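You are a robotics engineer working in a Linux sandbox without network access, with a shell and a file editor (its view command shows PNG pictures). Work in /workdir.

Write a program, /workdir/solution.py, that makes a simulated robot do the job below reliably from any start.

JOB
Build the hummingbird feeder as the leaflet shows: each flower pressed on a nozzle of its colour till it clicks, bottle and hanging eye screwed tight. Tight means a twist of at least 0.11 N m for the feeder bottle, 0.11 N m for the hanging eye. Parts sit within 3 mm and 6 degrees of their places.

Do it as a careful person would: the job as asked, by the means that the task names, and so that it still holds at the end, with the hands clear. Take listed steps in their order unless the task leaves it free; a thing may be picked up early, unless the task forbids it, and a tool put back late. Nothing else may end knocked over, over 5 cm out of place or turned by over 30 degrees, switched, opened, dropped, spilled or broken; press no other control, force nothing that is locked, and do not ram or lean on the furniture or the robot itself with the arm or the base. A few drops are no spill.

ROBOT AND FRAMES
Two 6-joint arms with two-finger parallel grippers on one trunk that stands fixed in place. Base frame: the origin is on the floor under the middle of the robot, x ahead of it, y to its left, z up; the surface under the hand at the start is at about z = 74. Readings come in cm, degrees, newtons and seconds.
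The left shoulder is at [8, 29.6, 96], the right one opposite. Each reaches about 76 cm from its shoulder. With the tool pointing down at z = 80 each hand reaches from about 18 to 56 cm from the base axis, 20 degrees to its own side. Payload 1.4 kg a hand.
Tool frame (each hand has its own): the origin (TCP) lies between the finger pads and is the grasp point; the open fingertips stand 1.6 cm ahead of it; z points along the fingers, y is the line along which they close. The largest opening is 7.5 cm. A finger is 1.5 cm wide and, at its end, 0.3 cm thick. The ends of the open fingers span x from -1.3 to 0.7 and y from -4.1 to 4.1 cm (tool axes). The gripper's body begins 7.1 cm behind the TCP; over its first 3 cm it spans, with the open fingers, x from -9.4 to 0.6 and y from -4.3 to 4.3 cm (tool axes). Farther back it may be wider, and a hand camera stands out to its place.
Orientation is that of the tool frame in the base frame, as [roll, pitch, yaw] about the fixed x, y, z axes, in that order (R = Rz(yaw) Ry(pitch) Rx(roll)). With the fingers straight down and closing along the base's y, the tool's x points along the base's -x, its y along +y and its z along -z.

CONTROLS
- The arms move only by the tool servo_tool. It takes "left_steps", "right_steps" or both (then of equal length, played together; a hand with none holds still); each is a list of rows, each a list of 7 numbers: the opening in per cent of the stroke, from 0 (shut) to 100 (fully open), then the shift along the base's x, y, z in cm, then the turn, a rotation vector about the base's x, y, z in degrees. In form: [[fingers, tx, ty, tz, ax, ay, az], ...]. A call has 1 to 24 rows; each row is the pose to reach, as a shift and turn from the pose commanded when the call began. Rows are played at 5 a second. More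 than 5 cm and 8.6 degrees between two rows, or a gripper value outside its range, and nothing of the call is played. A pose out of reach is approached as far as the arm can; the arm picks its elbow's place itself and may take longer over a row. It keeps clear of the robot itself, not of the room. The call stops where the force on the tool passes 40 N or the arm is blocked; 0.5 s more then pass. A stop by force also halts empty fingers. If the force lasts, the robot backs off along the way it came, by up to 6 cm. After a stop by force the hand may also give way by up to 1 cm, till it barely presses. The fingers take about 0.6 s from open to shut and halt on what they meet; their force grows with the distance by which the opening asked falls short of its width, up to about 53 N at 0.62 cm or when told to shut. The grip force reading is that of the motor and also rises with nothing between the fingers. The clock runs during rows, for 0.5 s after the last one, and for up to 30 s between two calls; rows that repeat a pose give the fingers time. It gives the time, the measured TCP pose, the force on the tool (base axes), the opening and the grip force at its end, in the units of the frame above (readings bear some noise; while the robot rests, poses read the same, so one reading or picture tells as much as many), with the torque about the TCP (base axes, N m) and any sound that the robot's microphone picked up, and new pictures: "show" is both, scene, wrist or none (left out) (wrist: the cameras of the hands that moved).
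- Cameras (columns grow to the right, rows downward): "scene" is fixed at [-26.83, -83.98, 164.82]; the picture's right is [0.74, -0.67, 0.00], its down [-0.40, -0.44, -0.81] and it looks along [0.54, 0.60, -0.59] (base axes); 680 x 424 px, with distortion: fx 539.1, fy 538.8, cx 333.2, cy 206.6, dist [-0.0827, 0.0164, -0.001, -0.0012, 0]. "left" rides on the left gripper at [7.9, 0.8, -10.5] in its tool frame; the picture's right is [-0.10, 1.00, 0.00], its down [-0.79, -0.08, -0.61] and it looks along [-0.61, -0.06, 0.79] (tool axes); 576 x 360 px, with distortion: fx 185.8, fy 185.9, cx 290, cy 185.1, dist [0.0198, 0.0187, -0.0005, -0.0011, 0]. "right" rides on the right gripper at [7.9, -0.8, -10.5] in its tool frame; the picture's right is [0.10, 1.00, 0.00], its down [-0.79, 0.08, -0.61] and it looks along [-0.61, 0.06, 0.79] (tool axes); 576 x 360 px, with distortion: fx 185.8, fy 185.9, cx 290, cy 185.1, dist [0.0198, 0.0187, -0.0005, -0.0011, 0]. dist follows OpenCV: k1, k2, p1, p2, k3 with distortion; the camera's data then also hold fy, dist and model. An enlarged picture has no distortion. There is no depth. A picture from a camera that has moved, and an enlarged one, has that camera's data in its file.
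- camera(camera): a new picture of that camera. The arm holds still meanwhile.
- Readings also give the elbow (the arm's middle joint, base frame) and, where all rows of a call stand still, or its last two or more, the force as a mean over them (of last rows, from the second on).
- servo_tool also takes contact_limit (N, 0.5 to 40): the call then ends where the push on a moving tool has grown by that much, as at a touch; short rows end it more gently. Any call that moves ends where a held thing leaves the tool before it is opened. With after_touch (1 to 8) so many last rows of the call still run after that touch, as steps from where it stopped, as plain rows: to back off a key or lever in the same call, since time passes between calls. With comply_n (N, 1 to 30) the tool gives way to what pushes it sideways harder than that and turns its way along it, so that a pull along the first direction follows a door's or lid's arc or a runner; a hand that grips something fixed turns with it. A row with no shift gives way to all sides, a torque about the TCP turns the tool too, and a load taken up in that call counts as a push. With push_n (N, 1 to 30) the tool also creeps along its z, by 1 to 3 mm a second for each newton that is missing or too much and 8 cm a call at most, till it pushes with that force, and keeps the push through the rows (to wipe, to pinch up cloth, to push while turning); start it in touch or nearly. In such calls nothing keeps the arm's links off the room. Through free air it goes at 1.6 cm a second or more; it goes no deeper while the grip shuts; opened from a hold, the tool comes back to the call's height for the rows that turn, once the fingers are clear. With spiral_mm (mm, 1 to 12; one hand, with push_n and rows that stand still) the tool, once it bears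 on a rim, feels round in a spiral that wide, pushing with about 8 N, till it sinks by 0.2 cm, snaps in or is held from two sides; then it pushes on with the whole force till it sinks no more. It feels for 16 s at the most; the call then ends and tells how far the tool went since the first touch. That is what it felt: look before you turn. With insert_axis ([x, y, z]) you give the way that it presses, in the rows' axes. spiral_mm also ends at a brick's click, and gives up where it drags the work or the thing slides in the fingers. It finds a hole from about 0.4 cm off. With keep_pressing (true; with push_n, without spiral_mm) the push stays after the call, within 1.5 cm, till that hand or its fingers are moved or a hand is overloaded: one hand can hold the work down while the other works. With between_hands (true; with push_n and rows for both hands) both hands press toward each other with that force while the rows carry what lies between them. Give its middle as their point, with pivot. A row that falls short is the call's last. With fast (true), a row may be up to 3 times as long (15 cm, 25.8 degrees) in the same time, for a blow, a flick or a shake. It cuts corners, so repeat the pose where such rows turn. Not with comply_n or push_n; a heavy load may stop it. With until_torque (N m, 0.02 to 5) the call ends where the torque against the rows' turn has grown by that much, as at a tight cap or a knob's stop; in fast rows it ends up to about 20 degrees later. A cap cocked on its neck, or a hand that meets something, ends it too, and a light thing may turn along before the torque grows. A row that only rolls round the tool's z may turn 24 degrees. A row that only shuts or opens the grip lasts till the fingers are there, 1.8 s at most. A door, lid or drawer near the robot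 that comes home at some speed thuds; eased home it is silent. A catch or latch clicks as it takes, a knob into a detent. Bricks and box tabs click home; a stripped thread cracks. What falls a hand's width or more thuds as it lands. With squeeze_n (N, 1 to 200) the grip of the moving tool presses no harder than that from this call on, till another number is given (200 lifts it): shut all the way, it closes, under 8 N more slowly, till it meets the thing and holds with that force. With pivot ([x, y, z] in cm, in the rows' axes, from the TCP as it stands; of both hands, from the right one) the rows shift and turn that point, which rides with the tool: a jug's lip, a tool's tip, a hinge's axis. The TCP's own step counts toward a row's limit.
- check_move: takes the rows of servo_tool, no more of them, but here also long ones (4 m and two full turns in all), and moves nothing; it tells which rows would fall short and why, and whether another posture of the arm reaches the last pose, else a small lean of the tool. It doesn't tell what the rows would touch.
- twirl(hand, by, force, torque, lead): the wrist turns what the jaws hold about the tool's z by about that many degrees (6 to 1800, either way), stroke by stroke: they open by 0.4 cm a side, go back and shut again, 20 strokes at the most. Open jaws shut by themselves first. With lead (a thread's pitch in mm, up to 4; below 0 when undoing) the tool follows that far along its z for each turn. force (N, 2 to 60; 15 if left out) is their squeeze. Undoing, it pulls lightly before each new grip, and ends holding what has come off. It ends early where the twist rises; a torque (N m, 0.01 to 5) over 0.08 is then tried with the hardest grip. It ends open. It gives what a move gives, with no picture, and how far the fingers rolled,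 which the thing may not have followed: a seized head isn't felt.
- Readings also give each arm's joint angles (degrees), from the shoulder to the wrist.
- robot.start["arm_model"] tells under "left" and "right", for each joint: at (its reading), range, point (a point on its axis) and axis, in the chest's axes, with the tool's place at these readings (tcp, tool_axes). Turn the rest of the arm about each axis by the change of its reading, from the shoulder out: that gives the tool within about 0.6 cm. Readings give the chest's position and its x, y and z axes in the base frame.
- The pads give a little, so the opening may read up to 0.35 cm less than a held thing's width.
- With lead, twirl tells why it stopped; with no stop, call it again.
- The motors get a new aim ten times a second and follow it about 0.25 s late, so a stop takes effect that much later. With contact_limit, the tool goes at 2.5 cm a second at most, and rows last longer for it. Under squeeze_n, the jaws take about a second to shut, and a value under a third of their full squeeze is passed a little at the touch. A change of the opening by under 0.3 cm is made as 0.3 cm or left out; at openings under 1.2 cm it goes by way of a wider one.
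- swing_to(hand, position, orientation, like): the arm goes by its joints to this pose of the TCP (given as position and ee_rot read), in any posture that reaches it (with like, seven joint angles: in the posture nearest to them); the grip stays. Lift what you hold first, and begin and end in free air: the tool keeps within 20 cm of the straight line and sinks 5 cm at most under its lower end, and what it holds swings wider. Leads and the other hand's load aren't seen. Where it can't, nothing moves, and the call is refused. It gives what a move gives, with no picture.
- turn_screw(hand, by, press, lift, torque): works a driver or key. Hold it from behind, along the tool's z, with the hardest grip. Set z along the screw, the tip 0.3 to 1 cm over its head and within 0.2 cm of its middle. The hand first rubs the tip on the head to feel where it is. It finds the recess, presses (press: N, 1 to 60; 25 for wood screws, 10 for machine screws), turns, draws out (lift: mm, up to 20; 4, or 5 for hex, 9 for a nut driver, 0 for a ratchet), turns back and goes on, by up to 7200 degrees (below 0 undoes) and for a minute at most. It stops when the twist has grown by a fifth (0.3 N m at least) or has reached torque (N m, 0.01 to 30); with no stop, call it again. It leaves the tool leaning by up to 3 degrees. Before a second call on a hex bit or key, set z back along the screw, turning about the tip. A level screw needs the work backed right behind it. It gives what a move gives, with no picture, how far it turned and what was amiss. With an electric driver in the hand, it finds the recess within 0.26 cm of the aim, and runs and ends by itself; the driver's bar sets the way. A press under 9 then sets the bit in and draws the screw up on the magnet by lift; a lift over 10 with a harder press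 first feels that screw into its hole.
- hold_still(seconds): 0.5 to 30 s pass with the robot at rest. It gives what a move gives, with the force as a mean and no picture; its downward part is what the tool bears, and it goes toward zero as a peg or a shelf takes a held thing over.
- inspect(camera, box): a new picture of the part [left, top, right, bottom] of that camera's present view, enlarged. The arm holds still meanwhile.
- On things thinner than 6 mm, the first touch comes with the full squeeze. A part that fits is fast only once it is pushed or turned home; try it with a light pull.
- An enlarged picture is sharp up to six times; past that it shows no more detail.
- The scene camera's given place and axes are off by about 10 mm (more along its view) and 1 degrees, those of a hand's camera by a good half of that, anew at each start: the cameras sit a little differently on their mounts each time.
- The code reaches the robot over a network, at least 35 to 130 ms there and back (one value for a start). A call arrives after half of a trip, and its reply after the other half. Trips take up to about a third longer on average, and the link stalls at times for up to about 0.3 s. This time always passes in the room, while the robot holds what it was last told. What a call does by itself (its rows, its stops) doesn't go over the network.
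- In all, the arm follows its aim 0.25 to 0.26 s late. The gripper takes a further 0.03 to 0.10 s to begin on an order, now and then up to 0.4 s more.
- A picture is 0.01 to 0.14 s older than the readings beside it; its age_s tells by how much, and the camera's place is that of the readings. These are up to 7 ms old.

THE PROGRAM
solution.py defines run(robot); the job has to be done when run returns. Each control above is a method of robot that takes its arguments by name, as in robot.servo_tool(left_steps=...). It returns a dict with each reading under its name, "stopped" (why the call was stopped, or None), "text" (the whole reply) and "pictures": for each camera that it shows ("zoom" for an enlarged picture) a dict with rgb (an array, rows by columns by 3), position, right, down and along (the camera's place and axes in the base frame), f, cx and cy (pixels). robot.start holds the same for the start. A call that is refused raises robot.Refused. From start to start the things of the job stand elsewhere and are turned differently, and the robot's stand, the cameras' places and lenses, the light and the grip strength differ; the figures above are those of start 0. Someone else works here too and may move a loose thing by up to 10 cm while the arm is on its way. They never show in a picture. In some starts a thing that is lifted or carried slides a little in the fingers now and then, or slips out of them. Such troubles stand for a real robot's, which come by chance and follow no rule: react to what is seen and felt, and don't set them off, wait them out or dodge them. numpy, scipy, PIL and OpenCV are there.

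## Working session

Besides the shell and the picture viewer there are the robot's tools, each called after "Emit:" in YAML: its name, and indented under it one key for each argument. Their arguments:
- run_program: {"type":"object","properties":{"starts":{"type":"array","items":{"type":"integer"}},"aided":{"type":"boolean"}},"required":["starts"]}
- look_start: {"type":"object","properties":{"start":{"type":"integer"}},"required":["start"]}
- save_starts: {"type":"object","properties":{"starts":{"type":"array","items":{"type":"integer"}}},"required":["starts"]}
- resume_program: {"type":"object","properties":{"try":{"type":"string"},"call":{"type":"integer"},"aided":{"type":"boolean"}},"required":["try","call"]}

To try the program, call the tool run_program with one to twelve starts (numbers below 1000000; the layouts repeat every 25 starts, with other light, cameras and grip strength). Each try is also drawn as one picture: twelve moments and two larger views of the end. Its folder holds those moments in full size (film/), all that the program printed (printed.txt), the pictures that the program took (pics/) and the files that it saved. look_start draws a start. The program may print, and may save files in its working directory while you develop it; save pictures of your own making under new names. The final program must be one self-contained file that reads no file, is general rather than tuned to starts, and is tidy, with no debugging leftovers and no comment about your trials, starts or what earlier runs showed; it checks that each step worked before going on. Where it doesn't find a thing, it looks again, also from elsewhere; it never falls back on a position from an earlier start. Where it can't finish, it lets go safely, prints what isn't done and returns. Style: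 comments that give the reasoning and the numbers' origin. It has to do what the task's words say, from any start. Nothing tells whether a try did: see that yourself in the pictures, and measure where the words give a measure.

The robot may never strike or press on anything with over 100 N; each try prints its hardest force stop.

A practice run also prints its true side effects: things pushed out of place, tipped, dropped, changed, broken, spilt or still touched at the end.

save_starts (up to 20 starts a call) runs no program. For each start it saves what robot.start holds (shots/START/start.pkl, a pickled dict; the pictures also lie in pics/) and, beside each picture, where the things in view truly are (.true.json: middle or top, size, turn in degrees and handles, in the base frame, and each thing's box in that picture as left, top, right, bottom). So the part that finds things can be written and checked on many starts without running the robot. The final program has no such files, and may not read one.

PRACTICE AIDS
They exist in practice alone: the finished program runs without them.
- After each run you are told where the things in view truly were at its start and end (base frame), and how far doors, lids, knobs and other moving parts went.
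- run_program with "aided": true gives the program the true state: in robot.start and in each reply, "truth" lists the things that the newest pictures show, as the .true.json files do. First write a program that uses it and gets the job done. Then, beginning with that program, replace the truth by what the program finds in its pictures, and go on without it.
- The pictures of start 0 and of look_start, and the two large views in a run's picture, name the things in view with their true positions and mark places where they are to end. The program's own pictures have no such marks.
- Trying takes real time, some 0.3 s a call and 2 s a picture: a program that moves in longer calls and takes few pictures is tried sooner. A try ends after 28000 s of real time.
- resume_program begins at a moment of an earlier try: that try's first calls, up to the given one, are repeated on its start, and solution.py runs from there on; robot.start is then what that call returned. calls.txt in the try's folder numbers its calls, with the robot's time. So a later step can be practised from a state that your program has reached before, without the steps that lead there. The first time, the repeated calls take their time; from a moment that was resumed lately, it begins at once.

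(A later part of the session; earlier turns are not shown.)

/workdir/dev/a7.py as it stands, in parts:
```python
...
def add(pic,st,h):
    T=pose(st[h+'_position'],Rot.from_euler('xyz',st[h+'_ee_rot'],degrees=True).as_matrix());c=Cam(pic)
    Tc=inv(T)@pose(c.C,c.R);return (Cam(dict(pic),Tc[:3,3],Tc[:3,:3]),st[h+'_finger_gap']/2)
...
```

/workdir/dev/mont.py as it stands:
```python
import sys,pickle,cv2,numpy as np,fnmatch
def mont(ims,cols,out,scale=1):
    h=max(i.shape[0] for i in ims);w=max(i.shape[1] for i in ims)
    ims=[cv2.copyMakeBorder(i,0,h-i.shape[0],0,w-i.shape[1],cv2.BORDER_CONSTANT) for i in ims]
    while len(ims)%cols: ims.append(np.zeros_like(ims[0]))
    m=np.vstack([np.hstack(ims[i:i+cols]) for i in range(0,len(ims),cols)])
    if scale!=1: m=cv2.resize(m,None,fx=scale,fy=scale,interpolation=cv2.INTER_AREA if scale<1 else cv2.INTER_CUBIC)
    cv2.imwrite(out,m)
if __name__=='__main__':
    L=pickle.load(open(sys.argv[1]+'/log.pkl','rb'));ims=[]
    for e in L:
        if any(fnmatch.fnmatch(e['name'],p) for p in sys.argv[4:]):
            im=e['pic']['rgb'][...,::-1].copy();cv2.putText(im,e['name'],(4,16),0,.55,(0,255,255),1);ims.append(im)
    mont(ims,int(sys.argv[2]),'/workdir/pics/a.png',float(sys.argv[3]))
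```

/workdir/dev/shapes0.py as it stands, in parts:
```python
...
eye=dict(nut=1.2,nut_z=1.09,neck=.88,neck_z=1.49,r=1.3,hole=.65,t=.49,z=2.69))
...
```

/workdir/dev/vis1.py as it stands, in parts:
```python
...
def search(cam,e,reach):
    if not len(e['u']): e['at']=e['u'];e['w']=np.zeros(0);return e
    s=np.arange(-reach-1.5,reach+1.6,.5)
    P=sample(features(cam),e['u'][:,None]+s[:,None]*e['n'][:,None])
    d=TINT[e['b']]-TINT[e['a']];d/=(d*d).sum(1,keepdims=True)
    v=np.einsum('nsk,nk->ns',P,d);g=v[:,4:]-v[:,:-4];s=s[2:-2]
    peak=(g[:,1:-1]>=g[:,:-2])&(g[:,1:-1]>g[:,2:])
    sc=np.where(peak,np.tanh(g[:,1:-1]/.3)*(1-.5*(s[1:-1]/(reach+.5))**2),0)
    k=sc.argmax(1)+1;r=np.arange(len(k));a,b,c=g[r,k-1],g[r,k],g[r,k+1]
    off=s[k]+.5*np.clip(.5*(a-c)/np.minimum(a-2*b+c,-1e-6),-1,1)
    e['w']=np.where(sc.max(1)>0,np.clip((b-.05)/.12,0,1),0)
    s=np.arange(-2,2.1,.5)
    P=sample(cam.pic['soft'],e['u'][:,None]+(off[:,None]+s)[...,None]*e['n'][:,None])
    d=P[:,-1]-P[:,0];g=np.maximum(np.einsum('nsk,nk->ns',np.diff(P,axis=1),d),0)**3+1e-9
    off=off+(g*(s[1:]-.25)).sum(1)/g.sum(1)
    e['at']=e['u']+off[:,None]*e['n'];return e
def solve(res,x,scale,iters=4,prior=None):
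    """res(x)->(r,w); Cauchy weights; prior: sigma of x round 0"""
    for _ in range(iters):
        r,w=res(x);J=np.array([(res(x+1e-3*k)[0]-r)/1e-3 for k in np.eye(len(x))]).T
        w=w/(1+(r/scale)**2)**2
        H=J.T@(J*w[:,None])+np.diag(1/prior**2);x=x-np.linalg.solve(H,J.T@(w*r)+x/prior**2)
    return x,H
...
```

View /workdir/pics/a.png

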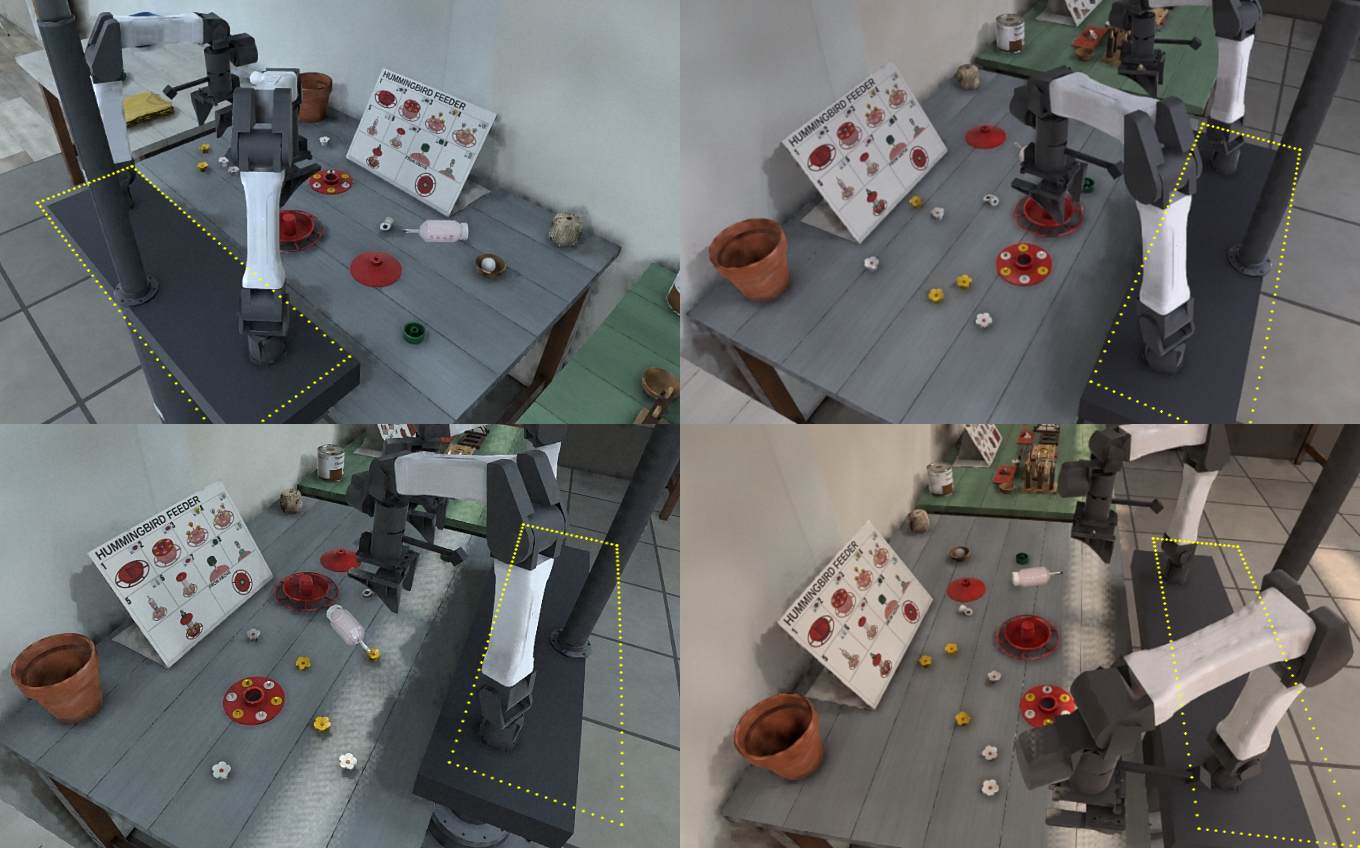

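```bash
cd /workdir/dev; cat > b4.py <<'E'
from a3 import *
C={s:Cam(pickle.load(open(f'../shots/{s}/start.pkl','rb'))['pictures']['scene']) for s in (0,2,5,7)}
def tri(obs):
    A=np.zeros((3,3));b=np.zeros(3)
    for s,u in obs:
        d=C[s].ray(u);M=np.eye(3)-np.outer(d,d);A+=M;b+=M@C[s].C
    return np.linalg.solve(A,b)
print(tri([(0,(137,168)),(2,(403,392)),(5,(413,347))]),tri([(0,(360,362)),(7,(452,127)),(2,(516,128))]),tri([(0,(47,203)),(5,(574,393))]),tri([(0,(359,385)),(0,(359,385)),(7,(452,140))]))
print(tri([(0,(382,68)),(2,(211,63)),(5,(233,57)),(7,(186,95))]),tri([(0,(501,113)),(2,(211,63)),(5,(233,57)),(7,(186,95))]),tri([(0,(382,68)),(2,(102,146)),(5,(85,131)),(7,(97,200))]))
print(tri([(0,(347,157)),(2,(181,243)),(5,(167,243)),(7,(191,287))]),tri([(0,(450,212)),(2,(265,141)),(5,(277,138)),(7,(253,172))]))
for s,u in ((0,(347,157)),(0,(450,212)),(2,(181,243)),(2,(265,141)),(5,(167,243)),(5,(277,138)),(7,(191,287)),(7,(253,172))): print(s,C[s].on(u,74))
E
python3 b4.py
```

```text
[17.44 43.76 87.61] [ 18.14 -42.49  85.98] [-6.06 42.46 88.03] [ 18.24 -42.21  79.29]
[ 75.43   6.99 113.65] [ 94.09 -17.29 100.29] [ 94.36  26.84 101.18]
[80.55 26.28 74.63] [ 79.3  -16.93  76.79]
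0 [79.1  25.93 74.  ]
0 [ 79.92 -15.75  74.  ]
2 [80.54 23.31 74.  ]
2 [ 84.92 -22.36  74.  ]
5 [81.57 34.25 74.  ]
5 [ 81.21 -15.89  74.  ]
7 [81.78 19.41 74.  ]
7 [ 79.51 -23.78  74.  ]
```

```bash
mkdir -p /workdir/src; cd /workdir/src
cat > 10_geometry.py <<'E'
import itertools

import cv2
import numpy as np
from scipy.spatial import ConvexHull
from scipy.spatial.transform import Rotation

TABLE_Z = 74.0
UP = np.array([0.0, 0.0, 1.0])


class Trouble(Exception):
    """A step did not work; the text says what was seen or felt."""


# ---------------------------------------------------------------- geometry
# Lengths are in cm, angles in degrees; a pose is a 4 x 4 matrix.

def rot(vector):
    return cv2.Rodrigues(np.radians(np.asarray(vector, float)))[0]


def rotvec(R):
    return np.degrees(Rotation.from_matrix(R).as_rotvec())


def rx(angle):
    return rot([angle, 0, 0])


def ry(angle):
    return rot([0, angle, 0])


def rz(angle):
    return rot([0, 0, angle])


def pose(place=(0, 0, 0), R=np.eye(3)):
    T = np.eye(4)
    T[:3, :3], T[:3, 3] = R, place
    return T


def inverse(T):
    return pose(-T[:3, :3].T @ T[:3, 3], T[:3, :3].T)


def apply(T, points):
    return np.asarray(points, float) @ T[:3, :3].T + T[:3, 3]


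def shifted(T, shift):
    return pose(T[:3, 3] + shift, T[:3, :3])


def nudged(T, change, about=(0, 0, 0)):
    """T shifted by change[:3] and turned by change[3:] round its own point `about`."""
    R = rot(change[3:]) @ T[:3, :3]
    return pose(apply(T, about) + change[:3] - R @ about, R)


def change_between(A, B, about=(0, 0, 0)):
    """The change for which nudged(A, change, about) is B."""
    return np.r_[apply(B, about) - apply(A, about), rotvec(B[:3, :3] @ A[:3, :3].T)]


def length(vector):
    return np.linalg.norm(vector, axis=-1)


def unit(vector):
    return vector / (length(vector)[..., None] + 1e-12)


def heading(vector):
    return np.degrees(np.arctan2(vector[1], vector[0]))


def angle_between(a, b):
    return np.degrees(np.arccos(np.clip(unit(a) @ unit(b), -1, 1)))


def turn_onto(a, b):
    """The shortest rotation that takes direction a to direction b."""
    return rot(unit(np.cross(a, b)) * angle_between(a, b))


def wrapped(angle, period=360):
    return (angle + period / 2) % period - period / 2


def grid(*axes):
    return np.stack(np.meshgrid(*axes, indexing='ij'), -1).reshape(-1, len(axes))


def circle(radius, z, count):
    t = np.arange(count) * 2 * np.pi / count
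    return np.c_[radius * np.cos(t), radius * np.sin(t), np.full(count, z)]


def slopes(function, x, step=0.01):
    """The Jacobian of function at x, with the elements of x along the last axis."""
    here = function(x)
    return np.stack([(function(x + step * e) - here) / step for e in np.eye(len(x))], -1)


# -------------------------------------------------------------- kinematics
# Link lengths and joint ranges are those of robot.start["arm_model"]. The six joints are
# counted as yaw, shoulder, elbow, wrist pitch, wrist side and roll.

SIDE = {'left': 1, 'right': -1}
UPPER_ARM, FOREARM, WRIST_LINK = 26.4, np.array([24.5, 0, 6.0]), 7.4
WRIST_TO_TCP = np.array([4.4, 0, 16.63])
STRAIGHT_ELBOW = np.degrees(np.arctan2(FOREARM[2], FOREARM[0]))
JOINT_LOW = np.array([-110, -88, STRAIGHT_ELBOW + 4, -88, -88, -118])
JOINT_HIGH = np.array([110, 118, 175, 88, 88, 118])
DOWN = np.diag([-1.0, 1.0, -1.0])


def arm_foot(side):
    """The point of the arm's yaw axis at the shoulder's height."""
    return np.array([6.0, 30.0 * SIDE[side], 96.0])


def skeleton(side, q):
    """The places of shoulder, elbow and both wrist joints, and the tool's pose."""
    R = rz(q[0])
    shoulder = arm_foot(side) + 2 * R[:, 0]
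    elbow = shoulder + R @ ry(q[1]) @ UP * UPPER_ARM
    pitch = elbow + R @ ry(q[1] + q[2] - 90) @ FOREARM
    R = R @ ry(q[1] + q[2] + q[3] - 180)
    wrist = pitch - WRIST_LINK * R[:, 2]
    R = R @ rx(q[4]) @ rz(q[5]) @ DOWN
    return np.array([shoulder, elbow, pitch, wrist]), pose(wrist + R @ WRIST_TO_TCP, R)


def forward(side, q):
    return skeleton(side, q)[1]


def joints_for(side, T):
    """The joint angles for a tool pose; beyond its reach the arm comes out straight."""
    wrist = apply(T, -WRIST_TO_TCP) - arm_foot(side)
    yaw = heading(wrist)
    M = rz(-yaw) @ T[:3, :3] @ DOWN
    lean, roll = np.arctan2(M[0, 2], M[2, 2]), np.arctan2(M[1, 0], M[1, 1])
    out = np.hypot(wrist[0], wrist[1]) - 2 + WRIST_LINK * np.sin(lean)
    up = wrist[2] + WRIST_LINK * np.cos(lean)
    fore = length(FOREARM)
    bend = np.arccos(np.clip((out ** 2 + up ** 2 - UPPER_ARM ** 2 - fore ** 2) / (2 * UPPER_ARM * fore), -1, 1))
    shoulder = np.arctan2(out, up) - np.arctan2(fore * np.sin(bend), UPPER_ARM + fore * np.cos(bend))
    shoulder, bend, lean, aside, roll = np.degrees([shoulder, bend, lean, np.arcsin(np.clip(-M[1, 2], -1, 1)), roll])
    elbow = bend + STRAIGHT_ELBOW
    return np.array([yaw, shoulder, elbow, lean + 180 - shoulder - elbow, aside, roll])


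def leeway(q):
    """How far the joint nearest to an end of its range is from that end."""
    return min((q - JOINT_LOW).min(), (JOINT_HIGH - q).min())


def hand_axes(azimuth, tilt=0):
    """Tool axes with the fingers closing level, tilted from straight down towards `azimuth`.

    The hand's camera is on the side opposite to `azimuth`, so a positive tilt lowers it.
    """
    return rz(azimuth) @ ry(-tilt) @ DOWN
E
cat > 20_shapes.py <<'E'


# ------------------------------------------------------------------ shapes

GROUND, RED, YELLOW, WHITE, GREEN, PINK, ORANGE, DARK, UNKNOWN = range(9)
# How each colour differs from the grey table in the three channels of View.tints.
TINT = np.array([[0, 0, 0], [.5, .25, 0], [.1, .42, .1], [.01, .02, .18], [-.35, .02, -.15],
                 [.06, .02, .13], [.38, .35, 0], [0, 0, -.15], [0, 0, 0]])


class Lathe:
    """A solid of revolution, given by its (radius, height) profile."""

    def __init__(self, colour, profile, T=np.eye(4)):
        self.colour, self.profile, self.T, self.back = colour, np.array(profile, float), T, inverse(T)
        r, z = self.profile.T
        self.middle = apply(T, [0, 0, (z.min() + z.max()) / 2])
        self.radius = np.hypot(r.max(), np.ptp(z) / 2) + 0.01

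    def cast(self, origin, rays):
        """The distance along each ray to the surface (infinite where it misses)."""
        o, d = apply(self.back, origin), rays @ self.T[:3, :3]
        (r0, z0), (dr, dz) = self.profile[:-1].T, np.diff(self.profile, axis=0).T
        flat = np.abs(dz) < 1e-6
        slope = dr / np.where(flat, 1, dz)
        e, g = r0 + slope * (o[2] - z0), slope * d[:, 2:]
        dd, od, oo = (d[:, :2] ** 2).sum(1)[:, None], (d[:, :2] @ o[:2])[:, None], o[:2] @ o[:2]
        a, b, c = dd - g * g, od - e * g, oo - e * e
        best = np.full(a.shape, np.inf)
        with np.errstate(all='ignore'):
            root = np.sqrt(b * b - a * c)
            for t in ((-b - root) / a, (-b + root) / a):
                t = np.where(flat, (z0 - o[2]) / d[:, 2:], t)
                share = np.where(flat, (np.sqrt(oo + t * (2 * od + t * dd)) - r0) / dr, (o[2] + t * d[:, 2:] - z0) / dz)
                best = np.where((share >= 0) & (share <= 1) & (t > 0), np.minimum(best, t), best)
        return best.min(1)

    def contours(self, origin, spacing):
        """Points and directions of all lines that may show as edges from `origin`."""
        o, points, directions = apply(self.back, origin), [], []
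        for r, z in np.unique(self.profile[self.profile[:, 0] > 0].round(6), axis=0):
            ring = circle(r, z, int(np.clip(2 * np.pi * r / spacing, 12, 110)))
            points.append(ring)
            directions.append(np.cross(UP, ring) / r)
        for (r0, z0), (r1, z1) in zip(self.profile, self.profile[1:]):
            if abs(z1 - z0) < 0.15:
                continue
            cosine = (r0 + (r1 - r0) / (z1 - z0) * (o[2] - z0)) / max(length(o[:2]), 1e-6)
            for sign in (1, -1) if abs(cosine) < 1 else ():
                out = rz(heading(o) + sign * np.degrees(np.arccos(cosine)))[:, 0]
                line = along(out * r0 + UP * z0, out * r1 + UP * z1, spacing)
                points.append(line[0])
                directions.append(line[1])
        return apply(self.T, np.vstack(points)), np.vstack(directions) @ self.T[:3, :3].T


class Block:
    """A convex solid, given by its corners."""

    def __init__(self, colour, corners):
        self.colour, self.corners = colour, np.array(corners, float)
        hull = ConvexHull(self.corners)
        self.planes = hull.equations
        self.edges = {tuple(sorted(np.delete(face, k))) for i, face in enumerate(hull.simplices) for k in range(3)
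                      if self.planes[i, :3] @ self.planes[hull.neighbors[i, k], :3] < 0.9999}
        self.middle = self.corners.mean(0)
        self.radius = length(self.corners - self.middle).max()

    def cast(self, origin, rays):
        rate = rays @ self.planes[:, :3].T + 1e-12
        t = -(self.planes[:, :3] @ origin + self.planes[:, 3]) / rate
        enter, leave = np.where(rate < 0, t, -np.inf).max(1), np.where(rate > 0, t, np.inf).min(1)
        return np.where((enter < leave) & (enter > 0), enter, np.inf)

    def contours(self, origin, spacing):
        lines = [along(*self.corners[list(edge)], spacing) for edge in sorted(self.edges)]
        return [np.vstack(part) for part in zip(*lines)]


def along(a, b, spacing):
    """Evenly spaced points between a and b, each with the line's direction."""
    count = int(np.clip(length(b - a) / spacing, 1, 25))
    return a + ((np.arange(count) + 0.5) / count)[:, None] * (b - a), np.tile(unit(b - a), (count, 1))


def cast(bodies, origin, rays):
    """Distance and colour of what each ray meets first among (solids, pose) bodies."""
    distance, colour = np.full(len(rays), np.inf), np.full(len(rays), GROUND)
    for solids, T in bodies:
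        o, d = apply(inverse(T), origin), rays @ T[:3, :3]
        for solid in solids:
            v = solid.middle - o
            near = np.flatnonzero(v @ v - np.maximum(d @ v, 0) ** 2 < solid.radius ** 2)
            if len(near):
                t = solid.cast(o, d[near])
                nearer = t < distance[near]
                distance[near[nearer]], colour[near[nearer]] = t[nearer], solid.colour
    return distance, colour


def cylinder(colour, r, z0, z1, T=np.eye(4)):
    return Lathe(colour, [(0, z0), (r, z0), (r, z1), (0, z1)], T)


def rod(a, b, r):
    return cylinder(UNKNOWN, r, -r / 2, length(b - a) + r / 2, pose(a, turn_onto(UP, b - a)))


class Part:
    """One kind of part: what it looks like and what room it takes.

    Its frame has z along its axis and the origin in the middle of its foot as it sits in the
    feeder. `bulk` lists (radius, bottom, top) of cylinders that enclose it, and `period` is the
    turn about its axis after which it looks the same (0 for a round part).
    """

    def __init__(self, name, colour, solids, bulk, period=0):
        self.name, self.colour, self.solids, self.bulk, self.period = name, colour, solids, np.array(bulk), period
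        self.radius, self.height = self.bulk[:, 0].max(), self.bulk[:, 2].max()
        self.middle = UP * self.height / 2
        self.skin = np.vstack([circle(r, z, int(6 + 3 * r)) for r, z0, z1 in bulk
                               for z in np.linspace(z0, z1, int(2 + (z1 - z0) / 2))])


def flower_part(name, colour):
    petals = [cylinder(colour, .718, 1.555, 2.005, pose(rz(72 * k) @ [.925, 0, 0])) for k in range(5)]
    return Part(name, colour, [cylinder(colour, .93, 0, 1.555), *petals], [(.93, 0, 1.5), (1.65, 1.5, 2.05)], 72)


def nozzle_place(k):
    """Where nozzle k stands on the cover; even ones are yellow, odd ones white."""
    return rz(60 * k) @ [4.795, 0, 0] + UP * .39


# The sizes of the kit's parts, measured in enlarged pictures.
PERCH = [(8.42 + .205 * np.cos(t), 1.4 + .205 * np.sin(t)) for t in np.linspace(0, 2 * np.pi, 9)]
NOZZLE = [(1.13, 0), (.4, 0), (.4, .65), (.25, .87), (0, .87)]
BASIN = Part('basin', RED,
             [Lathe(RED, [(0, 0), (4.8, 0), (6.33, 2.78), (5.93, 2.78), (4.5, .3), (1.59, .3), (1.59, 5.42), (0, 5.42)]),
              Lathe(RED, PERCH)],
             [(8.65, 0, 1.65), (6.35, 0, 2.8), (1.6, 0, 5.42)])
COVER = Part('cover', RED,
             [Lathe(RED, [(1.77, 0), (6.45, 0), (6.45, .28), (2.25, .28), (2.25, 1.75), (1.77, 1.75), (1.77, 0)]),
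              *[Lathe((YELLOW, WHITE)[k % 2], NOZZLE, pose(nozzle_place(k))) for k in range(6)]],
             [(6.45, 0, .4), (2.25, 0, 1.75)], 120)
YELLOW_FLOWER, WHITE_FLOWER = flower_part('yellow flower', YELLOW), flower_part('white flower', WHITE)
BOTTLE = Part('bottle', PINK,
              [cylinder(WHITE, 2.2, 0, 1.41), cylinder(WHITE, .4, 11.98, 16.6),
               Lathe(PINK, [(1.8, 1.41), (2.8, 3.19), (2.8, 10.37), (1.19, 11.98), (0, 11.98)])],
              [(2.25, 0, 2.3), (2.8, 2.3, 11), (2, 11, 12), (.4, 12, 16.6)])
HOOD = Part('hood', RED, [Lathe(RED, [(0, 1.8), (6.2, 0), (6.2, .21), (1.35, 2.1), (1.35, 3.36), (0, 3.36)])],
            [(6.2, 0, .7), (4.8, 0, 1.4), (3, 0, 2), (1.35, 0, 3.36)])
CUP = Part('ant cup', GREEN, [cylinder(GREEN, 2.2, 0, 1.97)], [(2.2, 0, 1.97)])
EYE = Part('hanging eye', WHITE,
           [Lathe(WHITE, [(0, 0), (1.2, 0), (1.2, 1.09), (.88, 1.49), (0, 1.49)]),
            Lathe(WHITE, [(.65, -.49), (1.3, -.49), (1.3, .49), (.65, .49), (.65, -.49)], pose([0, 0, 2.69], ry(90)))],
           [(1.25, 0, 3.99)], 180)

# Cuts through a finger in the tool frame, as its own camera shows it: z, thickness, x of the
# back edge. The front face is flat.
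FINGER_CUTS = np.array([(1.52, .27, -.7), (-.5, .62, -2.32), (-1.24, .75, -2.75), (-3.3, 1.62, -3.97), (-5.6, 3.3, -9)])
FINGER_FRONT = .46
PALM = Block(UNKNOWN, grid([-9.4, .6], [-4.6, 4.6], [-14, -7.1]))
CAMERA_PLACE = np.array([7.9, 0, -10.5])
# The plate that carries both arms, measured in the scene picture.
PLATFORM = Block(UNKNOWN, grid([-8, 17.8], [-43.5, 43.5], [82, 87.5]))


def finger_corners(cuts, gap, sign):
    return [(x, sign * (gap / 2 + y), z) for z, thick, back in cuts
            for x, y in ((FINGER_FRONT, 0), (FINGER_FRONT, thick), (back, 0), (back, .3 * thick))]


def finger_solids(gap):
    return [Block(colour, finger_corners(FINGER_CUTS[rows], gap, sign)) for sign in (1, -1)
            for colour, rows in ((DARK, slice(0, 3)), (DARK, slice(2, 4)), (UNKNOWN, slice(3, 5)))]


def finger_points(gap):
    z = [-5.6, -4.4, -3.3, -2.2, -1.24, -.5, .2, .9, 1.52]
    cuts = np.array([np.interp(z, FINGER_CUTS[::-1, 0], column[::-1]) for column in FINGER_CUTS.T]).T
    return np.vstack([finger_corners(cuts, gap, sign) for sign in (1, -1)])


# Balls (x, y, z, radius in the tool frame) that enclose palm, wrist, camera and camera stalk.
HAND_BALLS = np.array([(*p, 1.3) for p in grid(np.linspace(-8.3, -.5, 5), np.linspace(-3.4, 3.4, 5), [-8.3, -10.3, -12.3])]
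                      + [(-4.4, 0, z, 3.6) for z in (-14, -16.6)]
                      + [(*CAMERA_PLACE + [0, y, 0], 1.7) for y in (-.8, .8)]
                      + [(x, 0, -12, 1.2) for x in (1.5, 3.5, 5.5)])
E
cat > 30_vision.py <<'E'


# ------------------------------------------------------------------ vision

def picture_pose(picture):
    """The pose of the camera as it was read when the picture was taken."""
    u, _, v = np.linalg.svd(np.array([picture['right'], picture['down'], picture['along']]).T)
    return pose(picture['position'], u @ v)


class View:
    """A picture, with the lens and the believed pose T of the camera that took it."""

    def __init__(self, picture, camera):
        self.camera, self.T = camera, camera.pose()
        self.size = np.array(picture['rgb'].shape[1::-1])
        self.focal = np.array([picture['f'], picture.get('fy', picture['f'])])
        self.centre = np.array([picture['cx'], picture['cy']])
        self.lens = picture.get('dist', np.zeros(5))
        self.rgb = cv2.GaussianBlur(picture['rgb'].astype(np.float32), (0, 0), 0.7)
        # Redness, yellowness and log brightness: steps in them do not depend on how bright the light is.
        r, g, b = cv2.split(self.rgb)
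        total = r + g + b + 12
        tints = np.dstack([(r - g) / total, ((r + g) / 2 - b) / total, 0.3 * np.log(total)])
        self.tints = cv2.GaussianBlur(tints, (0, 0), 0.7)

    @property
    def place(self):
        return self.T[:3, 3]

    def distort(self, xy):
        k1, k2, p1, p2, k3 = self.lens
        x, y = xy[..., 0], xy[..., 1]
        r = np.minimum(x * x + y * y, 4)
        gain = 1 + r * (k1 + r * (k2 + r * k3))
        return np.stack([x * gain + 2 * p1 * x * y + p2 * (r + 2 * x * x),
                         y * gain + p1 * (r + 2 * y * y) + 2 * p2 * x * y], -1)

    def pixels(self, points):
        seen = (np.asarray(points, float) - self.place) @ self.T[:3, :3]
        return self.distort(seen[..., :2] / np.maximum(seen[..., 2:], 1e-3)) * self.focal + self.centre

    def rays(self, pixels):
        aim = (np.asarray(pixels, float) - self.centre) / self.focal
        xy = aim
        for _ in range(8):
            xy = xy + 0.85 * (aim - self.distort(xy))
        return unit(np.concatenate([xy, np.ones_like(xy[..., :1])], -1) @ self.T[:3, :3].T)

    def at_height(self, pixels, z):
        rays = self.rays(pixels)
        return self.place + rays * (z - self.place[2]) / np.minimum(rays[..., 2:], -1e-3)

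    def shows(self, pixels, margin=3):
        return ((pixels > margin) & (pixels < self.size - 1 - margin)).all(-1)

    def scale(self, point):
        """Pixels per cm at a point."""
        return self.focal[0] / max((point - self.place) @ self.T[:3, 2], 1)


def sample(image, pixels):
    return cv2.remap(image, pixels.astype(np.float32), None, cv2.INTER_LINEAR, borderMode=cv2.BORDER_REPLICATE)


class Outline:
    """Points of a body at which the picture should change from one known colour to another."""

    def __init__(self, view, solids, T, others, spacing=4):
        self.view = view
        middle = apply(T, solids[0].middle)
        lines = [s.contours(apply(inverse(T), view.place), spacing / view.scale(middle))
                 for s in solids if s.colour != UNKNOWN]
        local, directions = [np.vstack(part) for part in zip(*lines)]
        points = apply(T, local)
        pixels = view.pixels(points)
        keep = view.shows(pixels)
        local, directions, points, pixels = local[keep], directions[keep], points[keep], pixels[keep]
        normals = unit(view.pixels(points + 0.01 * directions @ T[:3, :3].T) - pixels)[:, ::-1] * [1, -1]
        rays, distance = unit(points - view.place), length(points - view.place)
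        aside = view.rays(pixels + 0.25 * normals) - view.rays(pixels)
        both = cast([(solids, T), *others], view.place, unit(np.vstack([rays - aside, rays + aside])))
        depth, colour = [a.reshape(2, -1) for a in both]
        keep = (colour[0] != colour[1]) & (colour != UNKNOWN).all(0) & (np.abs(depth.min(0) - distance) < 0.35)
        self.local, self.normals = local[keep], normals[keep]
        self.outward = np.where(depth[0] < depth[1], 1.0, -1.0)[keep]
        step = (TINT[colour[1]] - TINT[colour[0]])[keep]
        self.step = step / (step * step).sum(1, keepdims=True)

    def __len__(self):
        return len(self.local)

    def scores(self, pixels, width, rows=slice(None)):
        """How well the colour steps fit for each of many placings (points x placings x 2)."""
        across = width * self.normals[rows, None]
        steps = sample(self.view.tints, pixels + across) - sample(self.view.tints, pixels - across)
        return np.tanh(np.einsum('nsk,nk->ns', steps, self.step[rows]) / 0.5).mean(0)

    def edges(self, pixels, reach):
        """The matching edge across each point, to a fraction of a pixel, and a weight for it."""
        s = np.arange(-reach - 1.5, reach + 1.6, 0.5)
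        line = sample(self.view.tints, pixels[:, None] + s[:, None] * self.normals[:, None])
        line = np.einsum('nsk,nk->ns', line, self.step)
        rise = line[:, 4:] - line[:, :-4]
        peak = (rise[:, 1:-1] >= rise[:, :-2]) & (rise[:, 1:-1] > rise[:, 2:])
        rise, s = rise[:, 1:-1], s[3:-3]
        merit = np.where(peak, np.tanh(rise / 0.3) * (1 - 0.5 * (s / (reach + 0.5)) ** 2), 0)
        best = merit.argmax(1)
        weight = np.where(merit.max(1) > 0, np.clip((rise[np.arange(len(best)), best] - 0.05) / 0.12, 0, 1), 0)
        # Blur mixes the plain colours evenly, so the edge's exact place is taken from those.
        offset, s = s[best], np.arange(-2, 2.1, 0.5)
        for _ in range(2):
            line = sample(self.view.rgb, pixels[:, None] + (offset[:, None] + s)[..., None] * self.normals[:, None])
            rise = np.maximum(np.einsum('nsk,nk->ns', np.diff(line, axis=1), line[:, -1] - line[:, 0]), 0) ** 3 + 1e-9
            offset = offset + rise @ (s[1:] - 0.25) / rise.sum(1)
        return pixels + offset[:, None] * self.normals, weight


class Fit:
    """Where a body's outline best matches a picture, near the pose `expected`.

    `doubt` is the covariance of the change (see nudged) from that pose. The result is the
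    change and its covariance, the share of the outline that lies on edges (`quality`) and how
    many standard deviations the change amounts to (`surprise`).
    """

    def __init__(self, view, solids, about, expected, doubt, others):
        self.view, self.solids, self.about, self.expected, self.others = view, solids, about, expected, others
        self.doubt, self.change, self.quality, self.count, self.surprise = doubt, np.zeros(6), 0.0, 0, 0.0
        # The shapes are true to about 0.25 mm.
        self.tolerance = max(0.8, 0.025 * view.scale(apply(expected, about)))
        if self.scan():
            self.refine()

    @property
    def T(self):
        return nudged(self.expected, self.change, self.about)

    def outline(self, spacing=4):
        return Outline(self.view, self.solids, self.T, self.others, spacing)

    def misfit(self, outline, edges, change):
        pixels = self.view.pixels(apply(nudged(self.expected, change, self.about), outline.local))
        return ((pixels - edges) * outline.normals).sum(1)

    def scan(self):
        """Try changes on a grid within three standard deviations, finer each time."""
        outline = self.outline(5)
        if len(outline) < 10:
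            return False
        rows = np.linspace(0, len(outline) - 1, min(len(outline), 90)).astype(int)
        root = np.linalg.cholesky(self.doubt)
        effect = slopes(lambda c: self.misfit(outline, 0, c), np.zeros(6)) @ root
        _, strength, axes = np.linalg.svd(effect / np.sqrt(len(outline)), full_matrices=False)
        best, span = np.zeros(6), 3 * strength
        while span.max() > 1.5:
            pitch = 1.2
            while np.prod(2 * (span // pitch) + 1) > 3000:
                pitch *= 1.1
            trials = best + grid(*[np.arange(-n, n + 1) * pitch for n in span // pitch]) / (strength + 1e-9)
            changes = (trials @ axes) @ root.T
            turns = Rotation.from_rotvec(np.radians(changes[:, 3:])).as_matrix()
            arms = (outline.local[rows] - self.about) @ self.expected[:3, :3].T
            points = np.einsum('sij,nj->nsi', turns, arms) + changes[:, :3] + apply(self.expected, self.about)
            merit = outline.scores(self.view.pixels(points), max(1.5, 0.9 * pitch), rows) - 0.006 * (trials ** 2).sum(1)
            best, self.change = trials[merit.argmax()], changes[merit.argmax()]
            span = np.minimum(span, 1.2 * pitch)
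        return True

    def refine(self):
        """Robust least squares on the edges. A seventh unknown lets all edges lie a little
        outside or inside the true outline, as blur and glare make them."""
        prior = np.zeros((7, 7))
        prior[:6, :6], prior[6, 6] = np.linalg.inv(self.doubt), 1 / (0.4 * self.tolerance) ** 2
        x = np.r_[self.change, 0]
        for reach in np.array([3.5, 2.5, 2, 2]) + self.tolerance - 0.8:
            outline = self.outline()
            if len(outline) < 10:
                return
            edges, weight = outline.edges(self.view.pixels(apply(self.T, outline.local)), reach)
            J = np.c_[slopes(lambda c: self.misfit(outline, edges, c), x[:6]), outline.outward]
            for _ in range(3):
                misfit = self.misfit(outline, edges, x[:6]) + x[6] * outline.outward
                w = 0.5 * weight / (1 + (2 * misfit / reach) ** 2) ** 2 / self.tolerance ** 2
                H = J.T @ (J * w[:, None]) + prior
                x = x - np.linalg.solve(H, J.T @ (w * misfit) + prior @ x)
            self.change = x[:6]
        self.covariance, self.count = np.linalg.inv(H)[:6, :6], len(outline)
        self.quality = np.mean((np.abs(misfit) < self.tolerance) & (weight > 0.3))
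        self.surprise = np.sqrt(self.change @ prior[:6, :6] @ self.change)
E
cat > 40_beliefs.py <<'E'


# ----------------------------------------------------------------- beliefs

class Beliefs:
    """One Kalman filter over the errors of arms and cameras and the poses of all parts.

    Its nodes (Scene, Arm, Lens, Thing) each own some of its numbers, and give pose(x) in the
    base frame for any value x of all of them.
    """

    def __init__(self):
        self.x, self.P = np.zeros(0), np.zeros((0, 0))

    def add(self, deviation, mean=0.0):
        own = np.arange(len(deviation)) + len(self.x)
        self.x, self.P = np.r_[self.x, np.zeros(len(own)) + mean], np.pad(self.P, (0, len(own)))
        self.P[own, own] = np.square(deviation)
        return own

    def fade(self, own, keep, covariance):
        """Keep a share of what is known about some numbers, and add new doubt to them."""
        self.x[own] *= keep
        self.P[own] *= keep
        self.P[:, own] *= keep
        self.P[np.ix_(own, own)] += covariance

    def doubt(self, node, observer, about):
        """How each number moves `node` as seen from `observer`, and the covariance of that."""
        used = np.unique(np.r_[node.numbers(), observer.numbers()])
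        here, there = node.pose(), observer.pose()

        def apparent(values):
            x = self.x.copy()
            x[used] = values
            return change_between(here, there @ inverse(observer.pose(x)) @ node.pose(x), about)

        effect = np.zeros((6, len(self.x)))
        effect[:, used] = slopes(apparent, self.x[used])
        return effect, effect @ self.P @ effect.T

    def learn(self, effect, fit):
        gain = self.P @ effect.T @ np.linalg.inv(fit.doubt)
        self.x = self.x + gain @ fit.change
        self.P = self.P - gain @ (fit.doubt - fit.covariance) @ gain.T
        self.P = (self.P + self.P.T) / 2


class Node:
    """A pose T in the frame of a parent node (or the base frame), with six numbers for its error."""

    about = np.zeros(3)

    def __init__(self, beliefs, parent, T, deviation):
        self.beliefs, self.parent, self.T = beliefs, parent, T
        self.own = beliefs.add(deviation)

    def numbers(self):
        return self.own if self.parent is None else np.r_[self.own, self.parent.numbers()]

    def local(self, x=None):
        return nudged(self.T, (self.beliefs.x if x is None else x)[self.own], self.about)

    def pose(self, x=None):
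        return self.local(x) if self.parent is None else self.parent.pose(x) @ self.local(x)

    @property
    def place(self):
        return self.pose()[:3, 3]


class Camera(Node):
    def __init__(self, beliefs, name, arm, T, shift, turn):
        super().__init__(beliefs, arm, T, [shift] * 3 + [turn] * 3)
        self.name = name


class Thing(Node):
    """A part on the table (no parent), in a hand (an Arm) or on the feeder (another Thing)."""

    def __init__(self, beliefs, part):
        super().__init__(beliefs, None, None, np.zeros(6))
        self.part, self.name, self.about = part, part.name, part.middle

    @property
    def known(self):
        return self.T is not None

    @property
    def middle(self):
        return apply(self.pose(), self.about)

    def put(self, parent, T, deviation):
        """Believe the thing at T in its parent's frame, forgetting where it was before."""
        self.parent, self.T = parent, T
        self.beliefs.fade(self.own, 0, self.covariance(deviation))

    def unsettle(self, deviation):
        self.beliefs.fade(self.own, 1, self.covariance(deviation))

    def covariance(self, deviation):
        keep = np.eye(6)
        if not self.part.period:
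            keep[3:, 3:] -= np.outer(self.T[:3, 2], self.T[:3, 2])
        return keep @ np.diag(np.square(deviation)) @ keep


def on_table(shift, turn):
    """The deviations of a thing that rests on the table: it can only slide and spin."""
    return [shift, shift, 0.02, 0.15, 0.15, turn]
E
cat > 50_arm.py <<'E'


# -------------------------------------------------------------------- arms

FULL_GAP = 7.5
# What may be wrong in an arm's readings, as (usual value, deviation): the joints' zeros, the
# seat of its foot, the seat of the gripper, sag under its own weight, and a rest that changes
# with the posture. Together they make the 2 to 6 degrees that the readings are said to be off.
ARM_ERRORS = np.array([(0, 2.2)] * 6
                      + [(0, .8), (0, .8), (0, .6), (-.4, 1), (-1.3, 1), (0, 1)]
                      + [(.1, .15), (0, .15), (-.35, .15), (0, .5), (-.3, .5), (0, .5)]
                      + [(.3, .4), (.3, .4), (.5, .6), (.4, .5)]
                      + [(0, .1)] * 3 + [(0, .25)] * 3)


class Arm:
    """One arm: where its tool truly is, and moves that allow for the joints' friction.

    A joint comes to rest behind its command by `slack` (half of its dead band) in the way it
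    last moved, and by `bias` whichever way it moved. Both are added to every command.
    """

    def __init__(self, robot, beliefs, side):
        self.robot, self.beliefs, self.side = robot, beliefs, side
        self.own = beliefs.add(ARM_ERRORS[:, 1], ARM_ERRORS[:, 0])
        self.foot = pose(arm_foot(side) - 6 * UP)
        self.slack, self.bias, self.way = np.array([.27, .8, .55, .35, .35, .45]), np.zeros(6), np.zeros(6)
        self.q, self.opening, self.held = None, FULL_GAP, None
        self.read(robot.start)
        self.command = self.q
        mount = inverse(forward(side, self.q)) @ picture_pose(robot.start['pictures'][side])
        self.camera = Camera(beliefs, side, self, mount, 0.5, 0.6)

    def read(self, reply):
        turn = Rotation.from_euler('xyz', reply[self.side + '_ee_rot'], degrees=True).as_matrix()
        q = joints_for(self.side, pose(reply[self.side + '_position'], turn))
        if self.q is not None:
            keep = np.exp(-length(q - self.q) / 30)
            self.beliefs.fade(self.own[22:], keep, (1 - keep ** 2) * np.diag(ARM_ERRORS[22:, 1] ** 2))
        self.q, self.gap, self.reply = q, reply[self.side + '_finger_gap'], reply
        return reply

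    def numbers(self):
        return self.own

    def pose(self, x=None, q=None):
        """The true pose of the tool at the joint readings q."""
        errors, q = (self.beliefs.x if x is None else x)[self.own], self.q if q is None else q
        places, tool = skeleton(self.side, q)
        levers = (apply(tool, [-4, 0, -9.5]) - places) @ rz(q[0]) / 30
        q = q + errors[:6] + np.r_[0, errors[18:22] * [*levers[:3, 0], -levers[3, 1]], 0]
        T = self.foot @ pose(errors[6:9], rot(errors[9:12])) @ inverse(self.foot) @ forward(self.side, q)
        return nudged(T @ pose(errors[12:15], rot(errors[15:18])), errors[22:])

    @property
    def place(self):
        return self.pose()[:3, 3]

    def joints(self, T, rounds=2):
        """The joint readings at which the tool truly has the pose T."""
        q = joints_for(self.side, T)
        for _ in range(rounds):
            q = joints_for(self.side, T @ inverse(self.pose(q=q)) @ forward(self.side, q))
        return q

    def bearing(self, point):
        return heading(point[:2] - self.foot[:2, 3])

    def distance(self, point):
        return length(point[..., :2] - self.foot[:2, 3])

    def bodies(self, with_links):
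        solids = [(finger_solids(self.gap) + [PALM], self.pose())]
        if with_links:
            T = self.pose()
            chain = [self.foot[:3, 3] - 3 * UP, *skeleton(self.side, self.q)[0], apply(T, [-4.4, 0, -10])]
            links = [rod(a, b, 4.5) for a, b in zip(chain, chain[1:])]
            solids.append((links + [rod(apply(T, [0, 0, -12]), apply(T, CAMERA_PLACE), 1.8)], np.eye(4)))
        return solids

    def send(self, poses, **options):
        """Play commanded poses as rows, in as many calls as it takes; returns the last reply."""
        for first in range(0, len(poses), 24):
            start, batch = forward(self.side, self.command), poses[first:first + 24]
            rows = [[100 * self.opening / FULL_GAP, *change_between(start, T).tolist()] for T in batch]
            reply = self.read(self.robot.servo_tool(**{self.side + '_steps': rows}, **options))
            self.command = joints_for(self.side, batch[-1])
            if reply['stopped'] or 'out of reach' in reply['text']:
                self.lose_track()
                break
        return reply

    def lose_track(self):
        """After a call that moved the command by itself, take it to be where the arm is."""
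        self.command, self.way = self.q + self.bias, np.zeros(6)

    def follow(self, path, pace=3.5, **options):
        """Go through the joint readings in `path`, at most `pace` cm and 7 degrees a row."""
        poses, command, here = [], self.command, self.q
        moved = np.zeros(6, bool)
        for q in path:
            way = np.where(np.abs(q - here) > 0.1, np.sign(q - here), self.way)
            moved = (np.abs(q - here) > 0.5) | moved & (way == self.way)
            aim = np.clip(q + self.bias + way * self.slack, JOINT_LOW - 3, JOINT_HIGH + 1)
            poses += self.rows_between(command, aim, pace)
            command, here, self.way = aim, q, way
        reply = self.send(poses + poses[-1:], **options)
        if self.way.any() and not options:
            self.bias = np.clip(self.bias + 0.6 * moved * (here - self.q), -1.5, 1.5)
        return reply

    def rows_between(self, a, b, pace):
        count = 1
        while True:
            poses = [forward(self.side, q) for q in np.linspace(a, b, count + 1)]
            steps = np.array([change_between(A, B) for A, B in zip(poses, poses[1:])])
            excess = max(length(steps[:, :3]).max() / pace, length(steps[:, 3:]).max() / 7)
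            if excess <= 1:
                return poses[1:]
            count = int(count * excess) + 1

    def line(self, T, start=None):
        """Joint readings along the straight way to T."""
        start = self.pose() if start is None else start
        change = change_between(start, T)
        count = int(1 + max(length(change[:3]) / 2, length(change[3:]) / 10))
        return [self.joints(nudged(start, change * (k + 1) / count)) for k in range(count)]

    def slide(self, T, pace=1.0, **options):
        return self.follow(self.line(T), pace, **options)

    def settle(self, T, onward, tolerance=0.12):
        """Come to T with every joint's slack taken up in the way it must move next, along `onward`."""
        for _ in range(4):
            q = self.joints(T)
            way = np.where(self.joints(shifted(T, onward)) >= q, 1, -1)
            self.follow([q - 0.7 * way, q], 1.5)
            miss = self.place - T[:3, 3]
            if length(np.cross(miss, unit(onward))) < tolerance and length(miss) < 2.5 * tolerance:
                break

    def grip(self, opening, **options):
        self.opening = float(np.clip(opening, 0, FULL_GAP))
        return self.send([forward(self.side, self.command)] * 3, **options)

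    def learn_slack(self):
        """Rock all joints by more than their dead band and see how far they stay behind."""
        middle, lags = self.command, []
        for way in (1, -1, 1, -1):
            self.send(self.rows_between(self.command, middle + way * np.array([2, 2, -2, 2, -2, 2]), 1.5))
            lags.append(self.command - self.q)
        self.slack = 0.25 * self.slack + 0.75 * np.abs(np.array([1, -1, 1, -1]) @ lags) / 4
        self.bias = np.mean(lags, 0)
E
```

```text
(no output)
```

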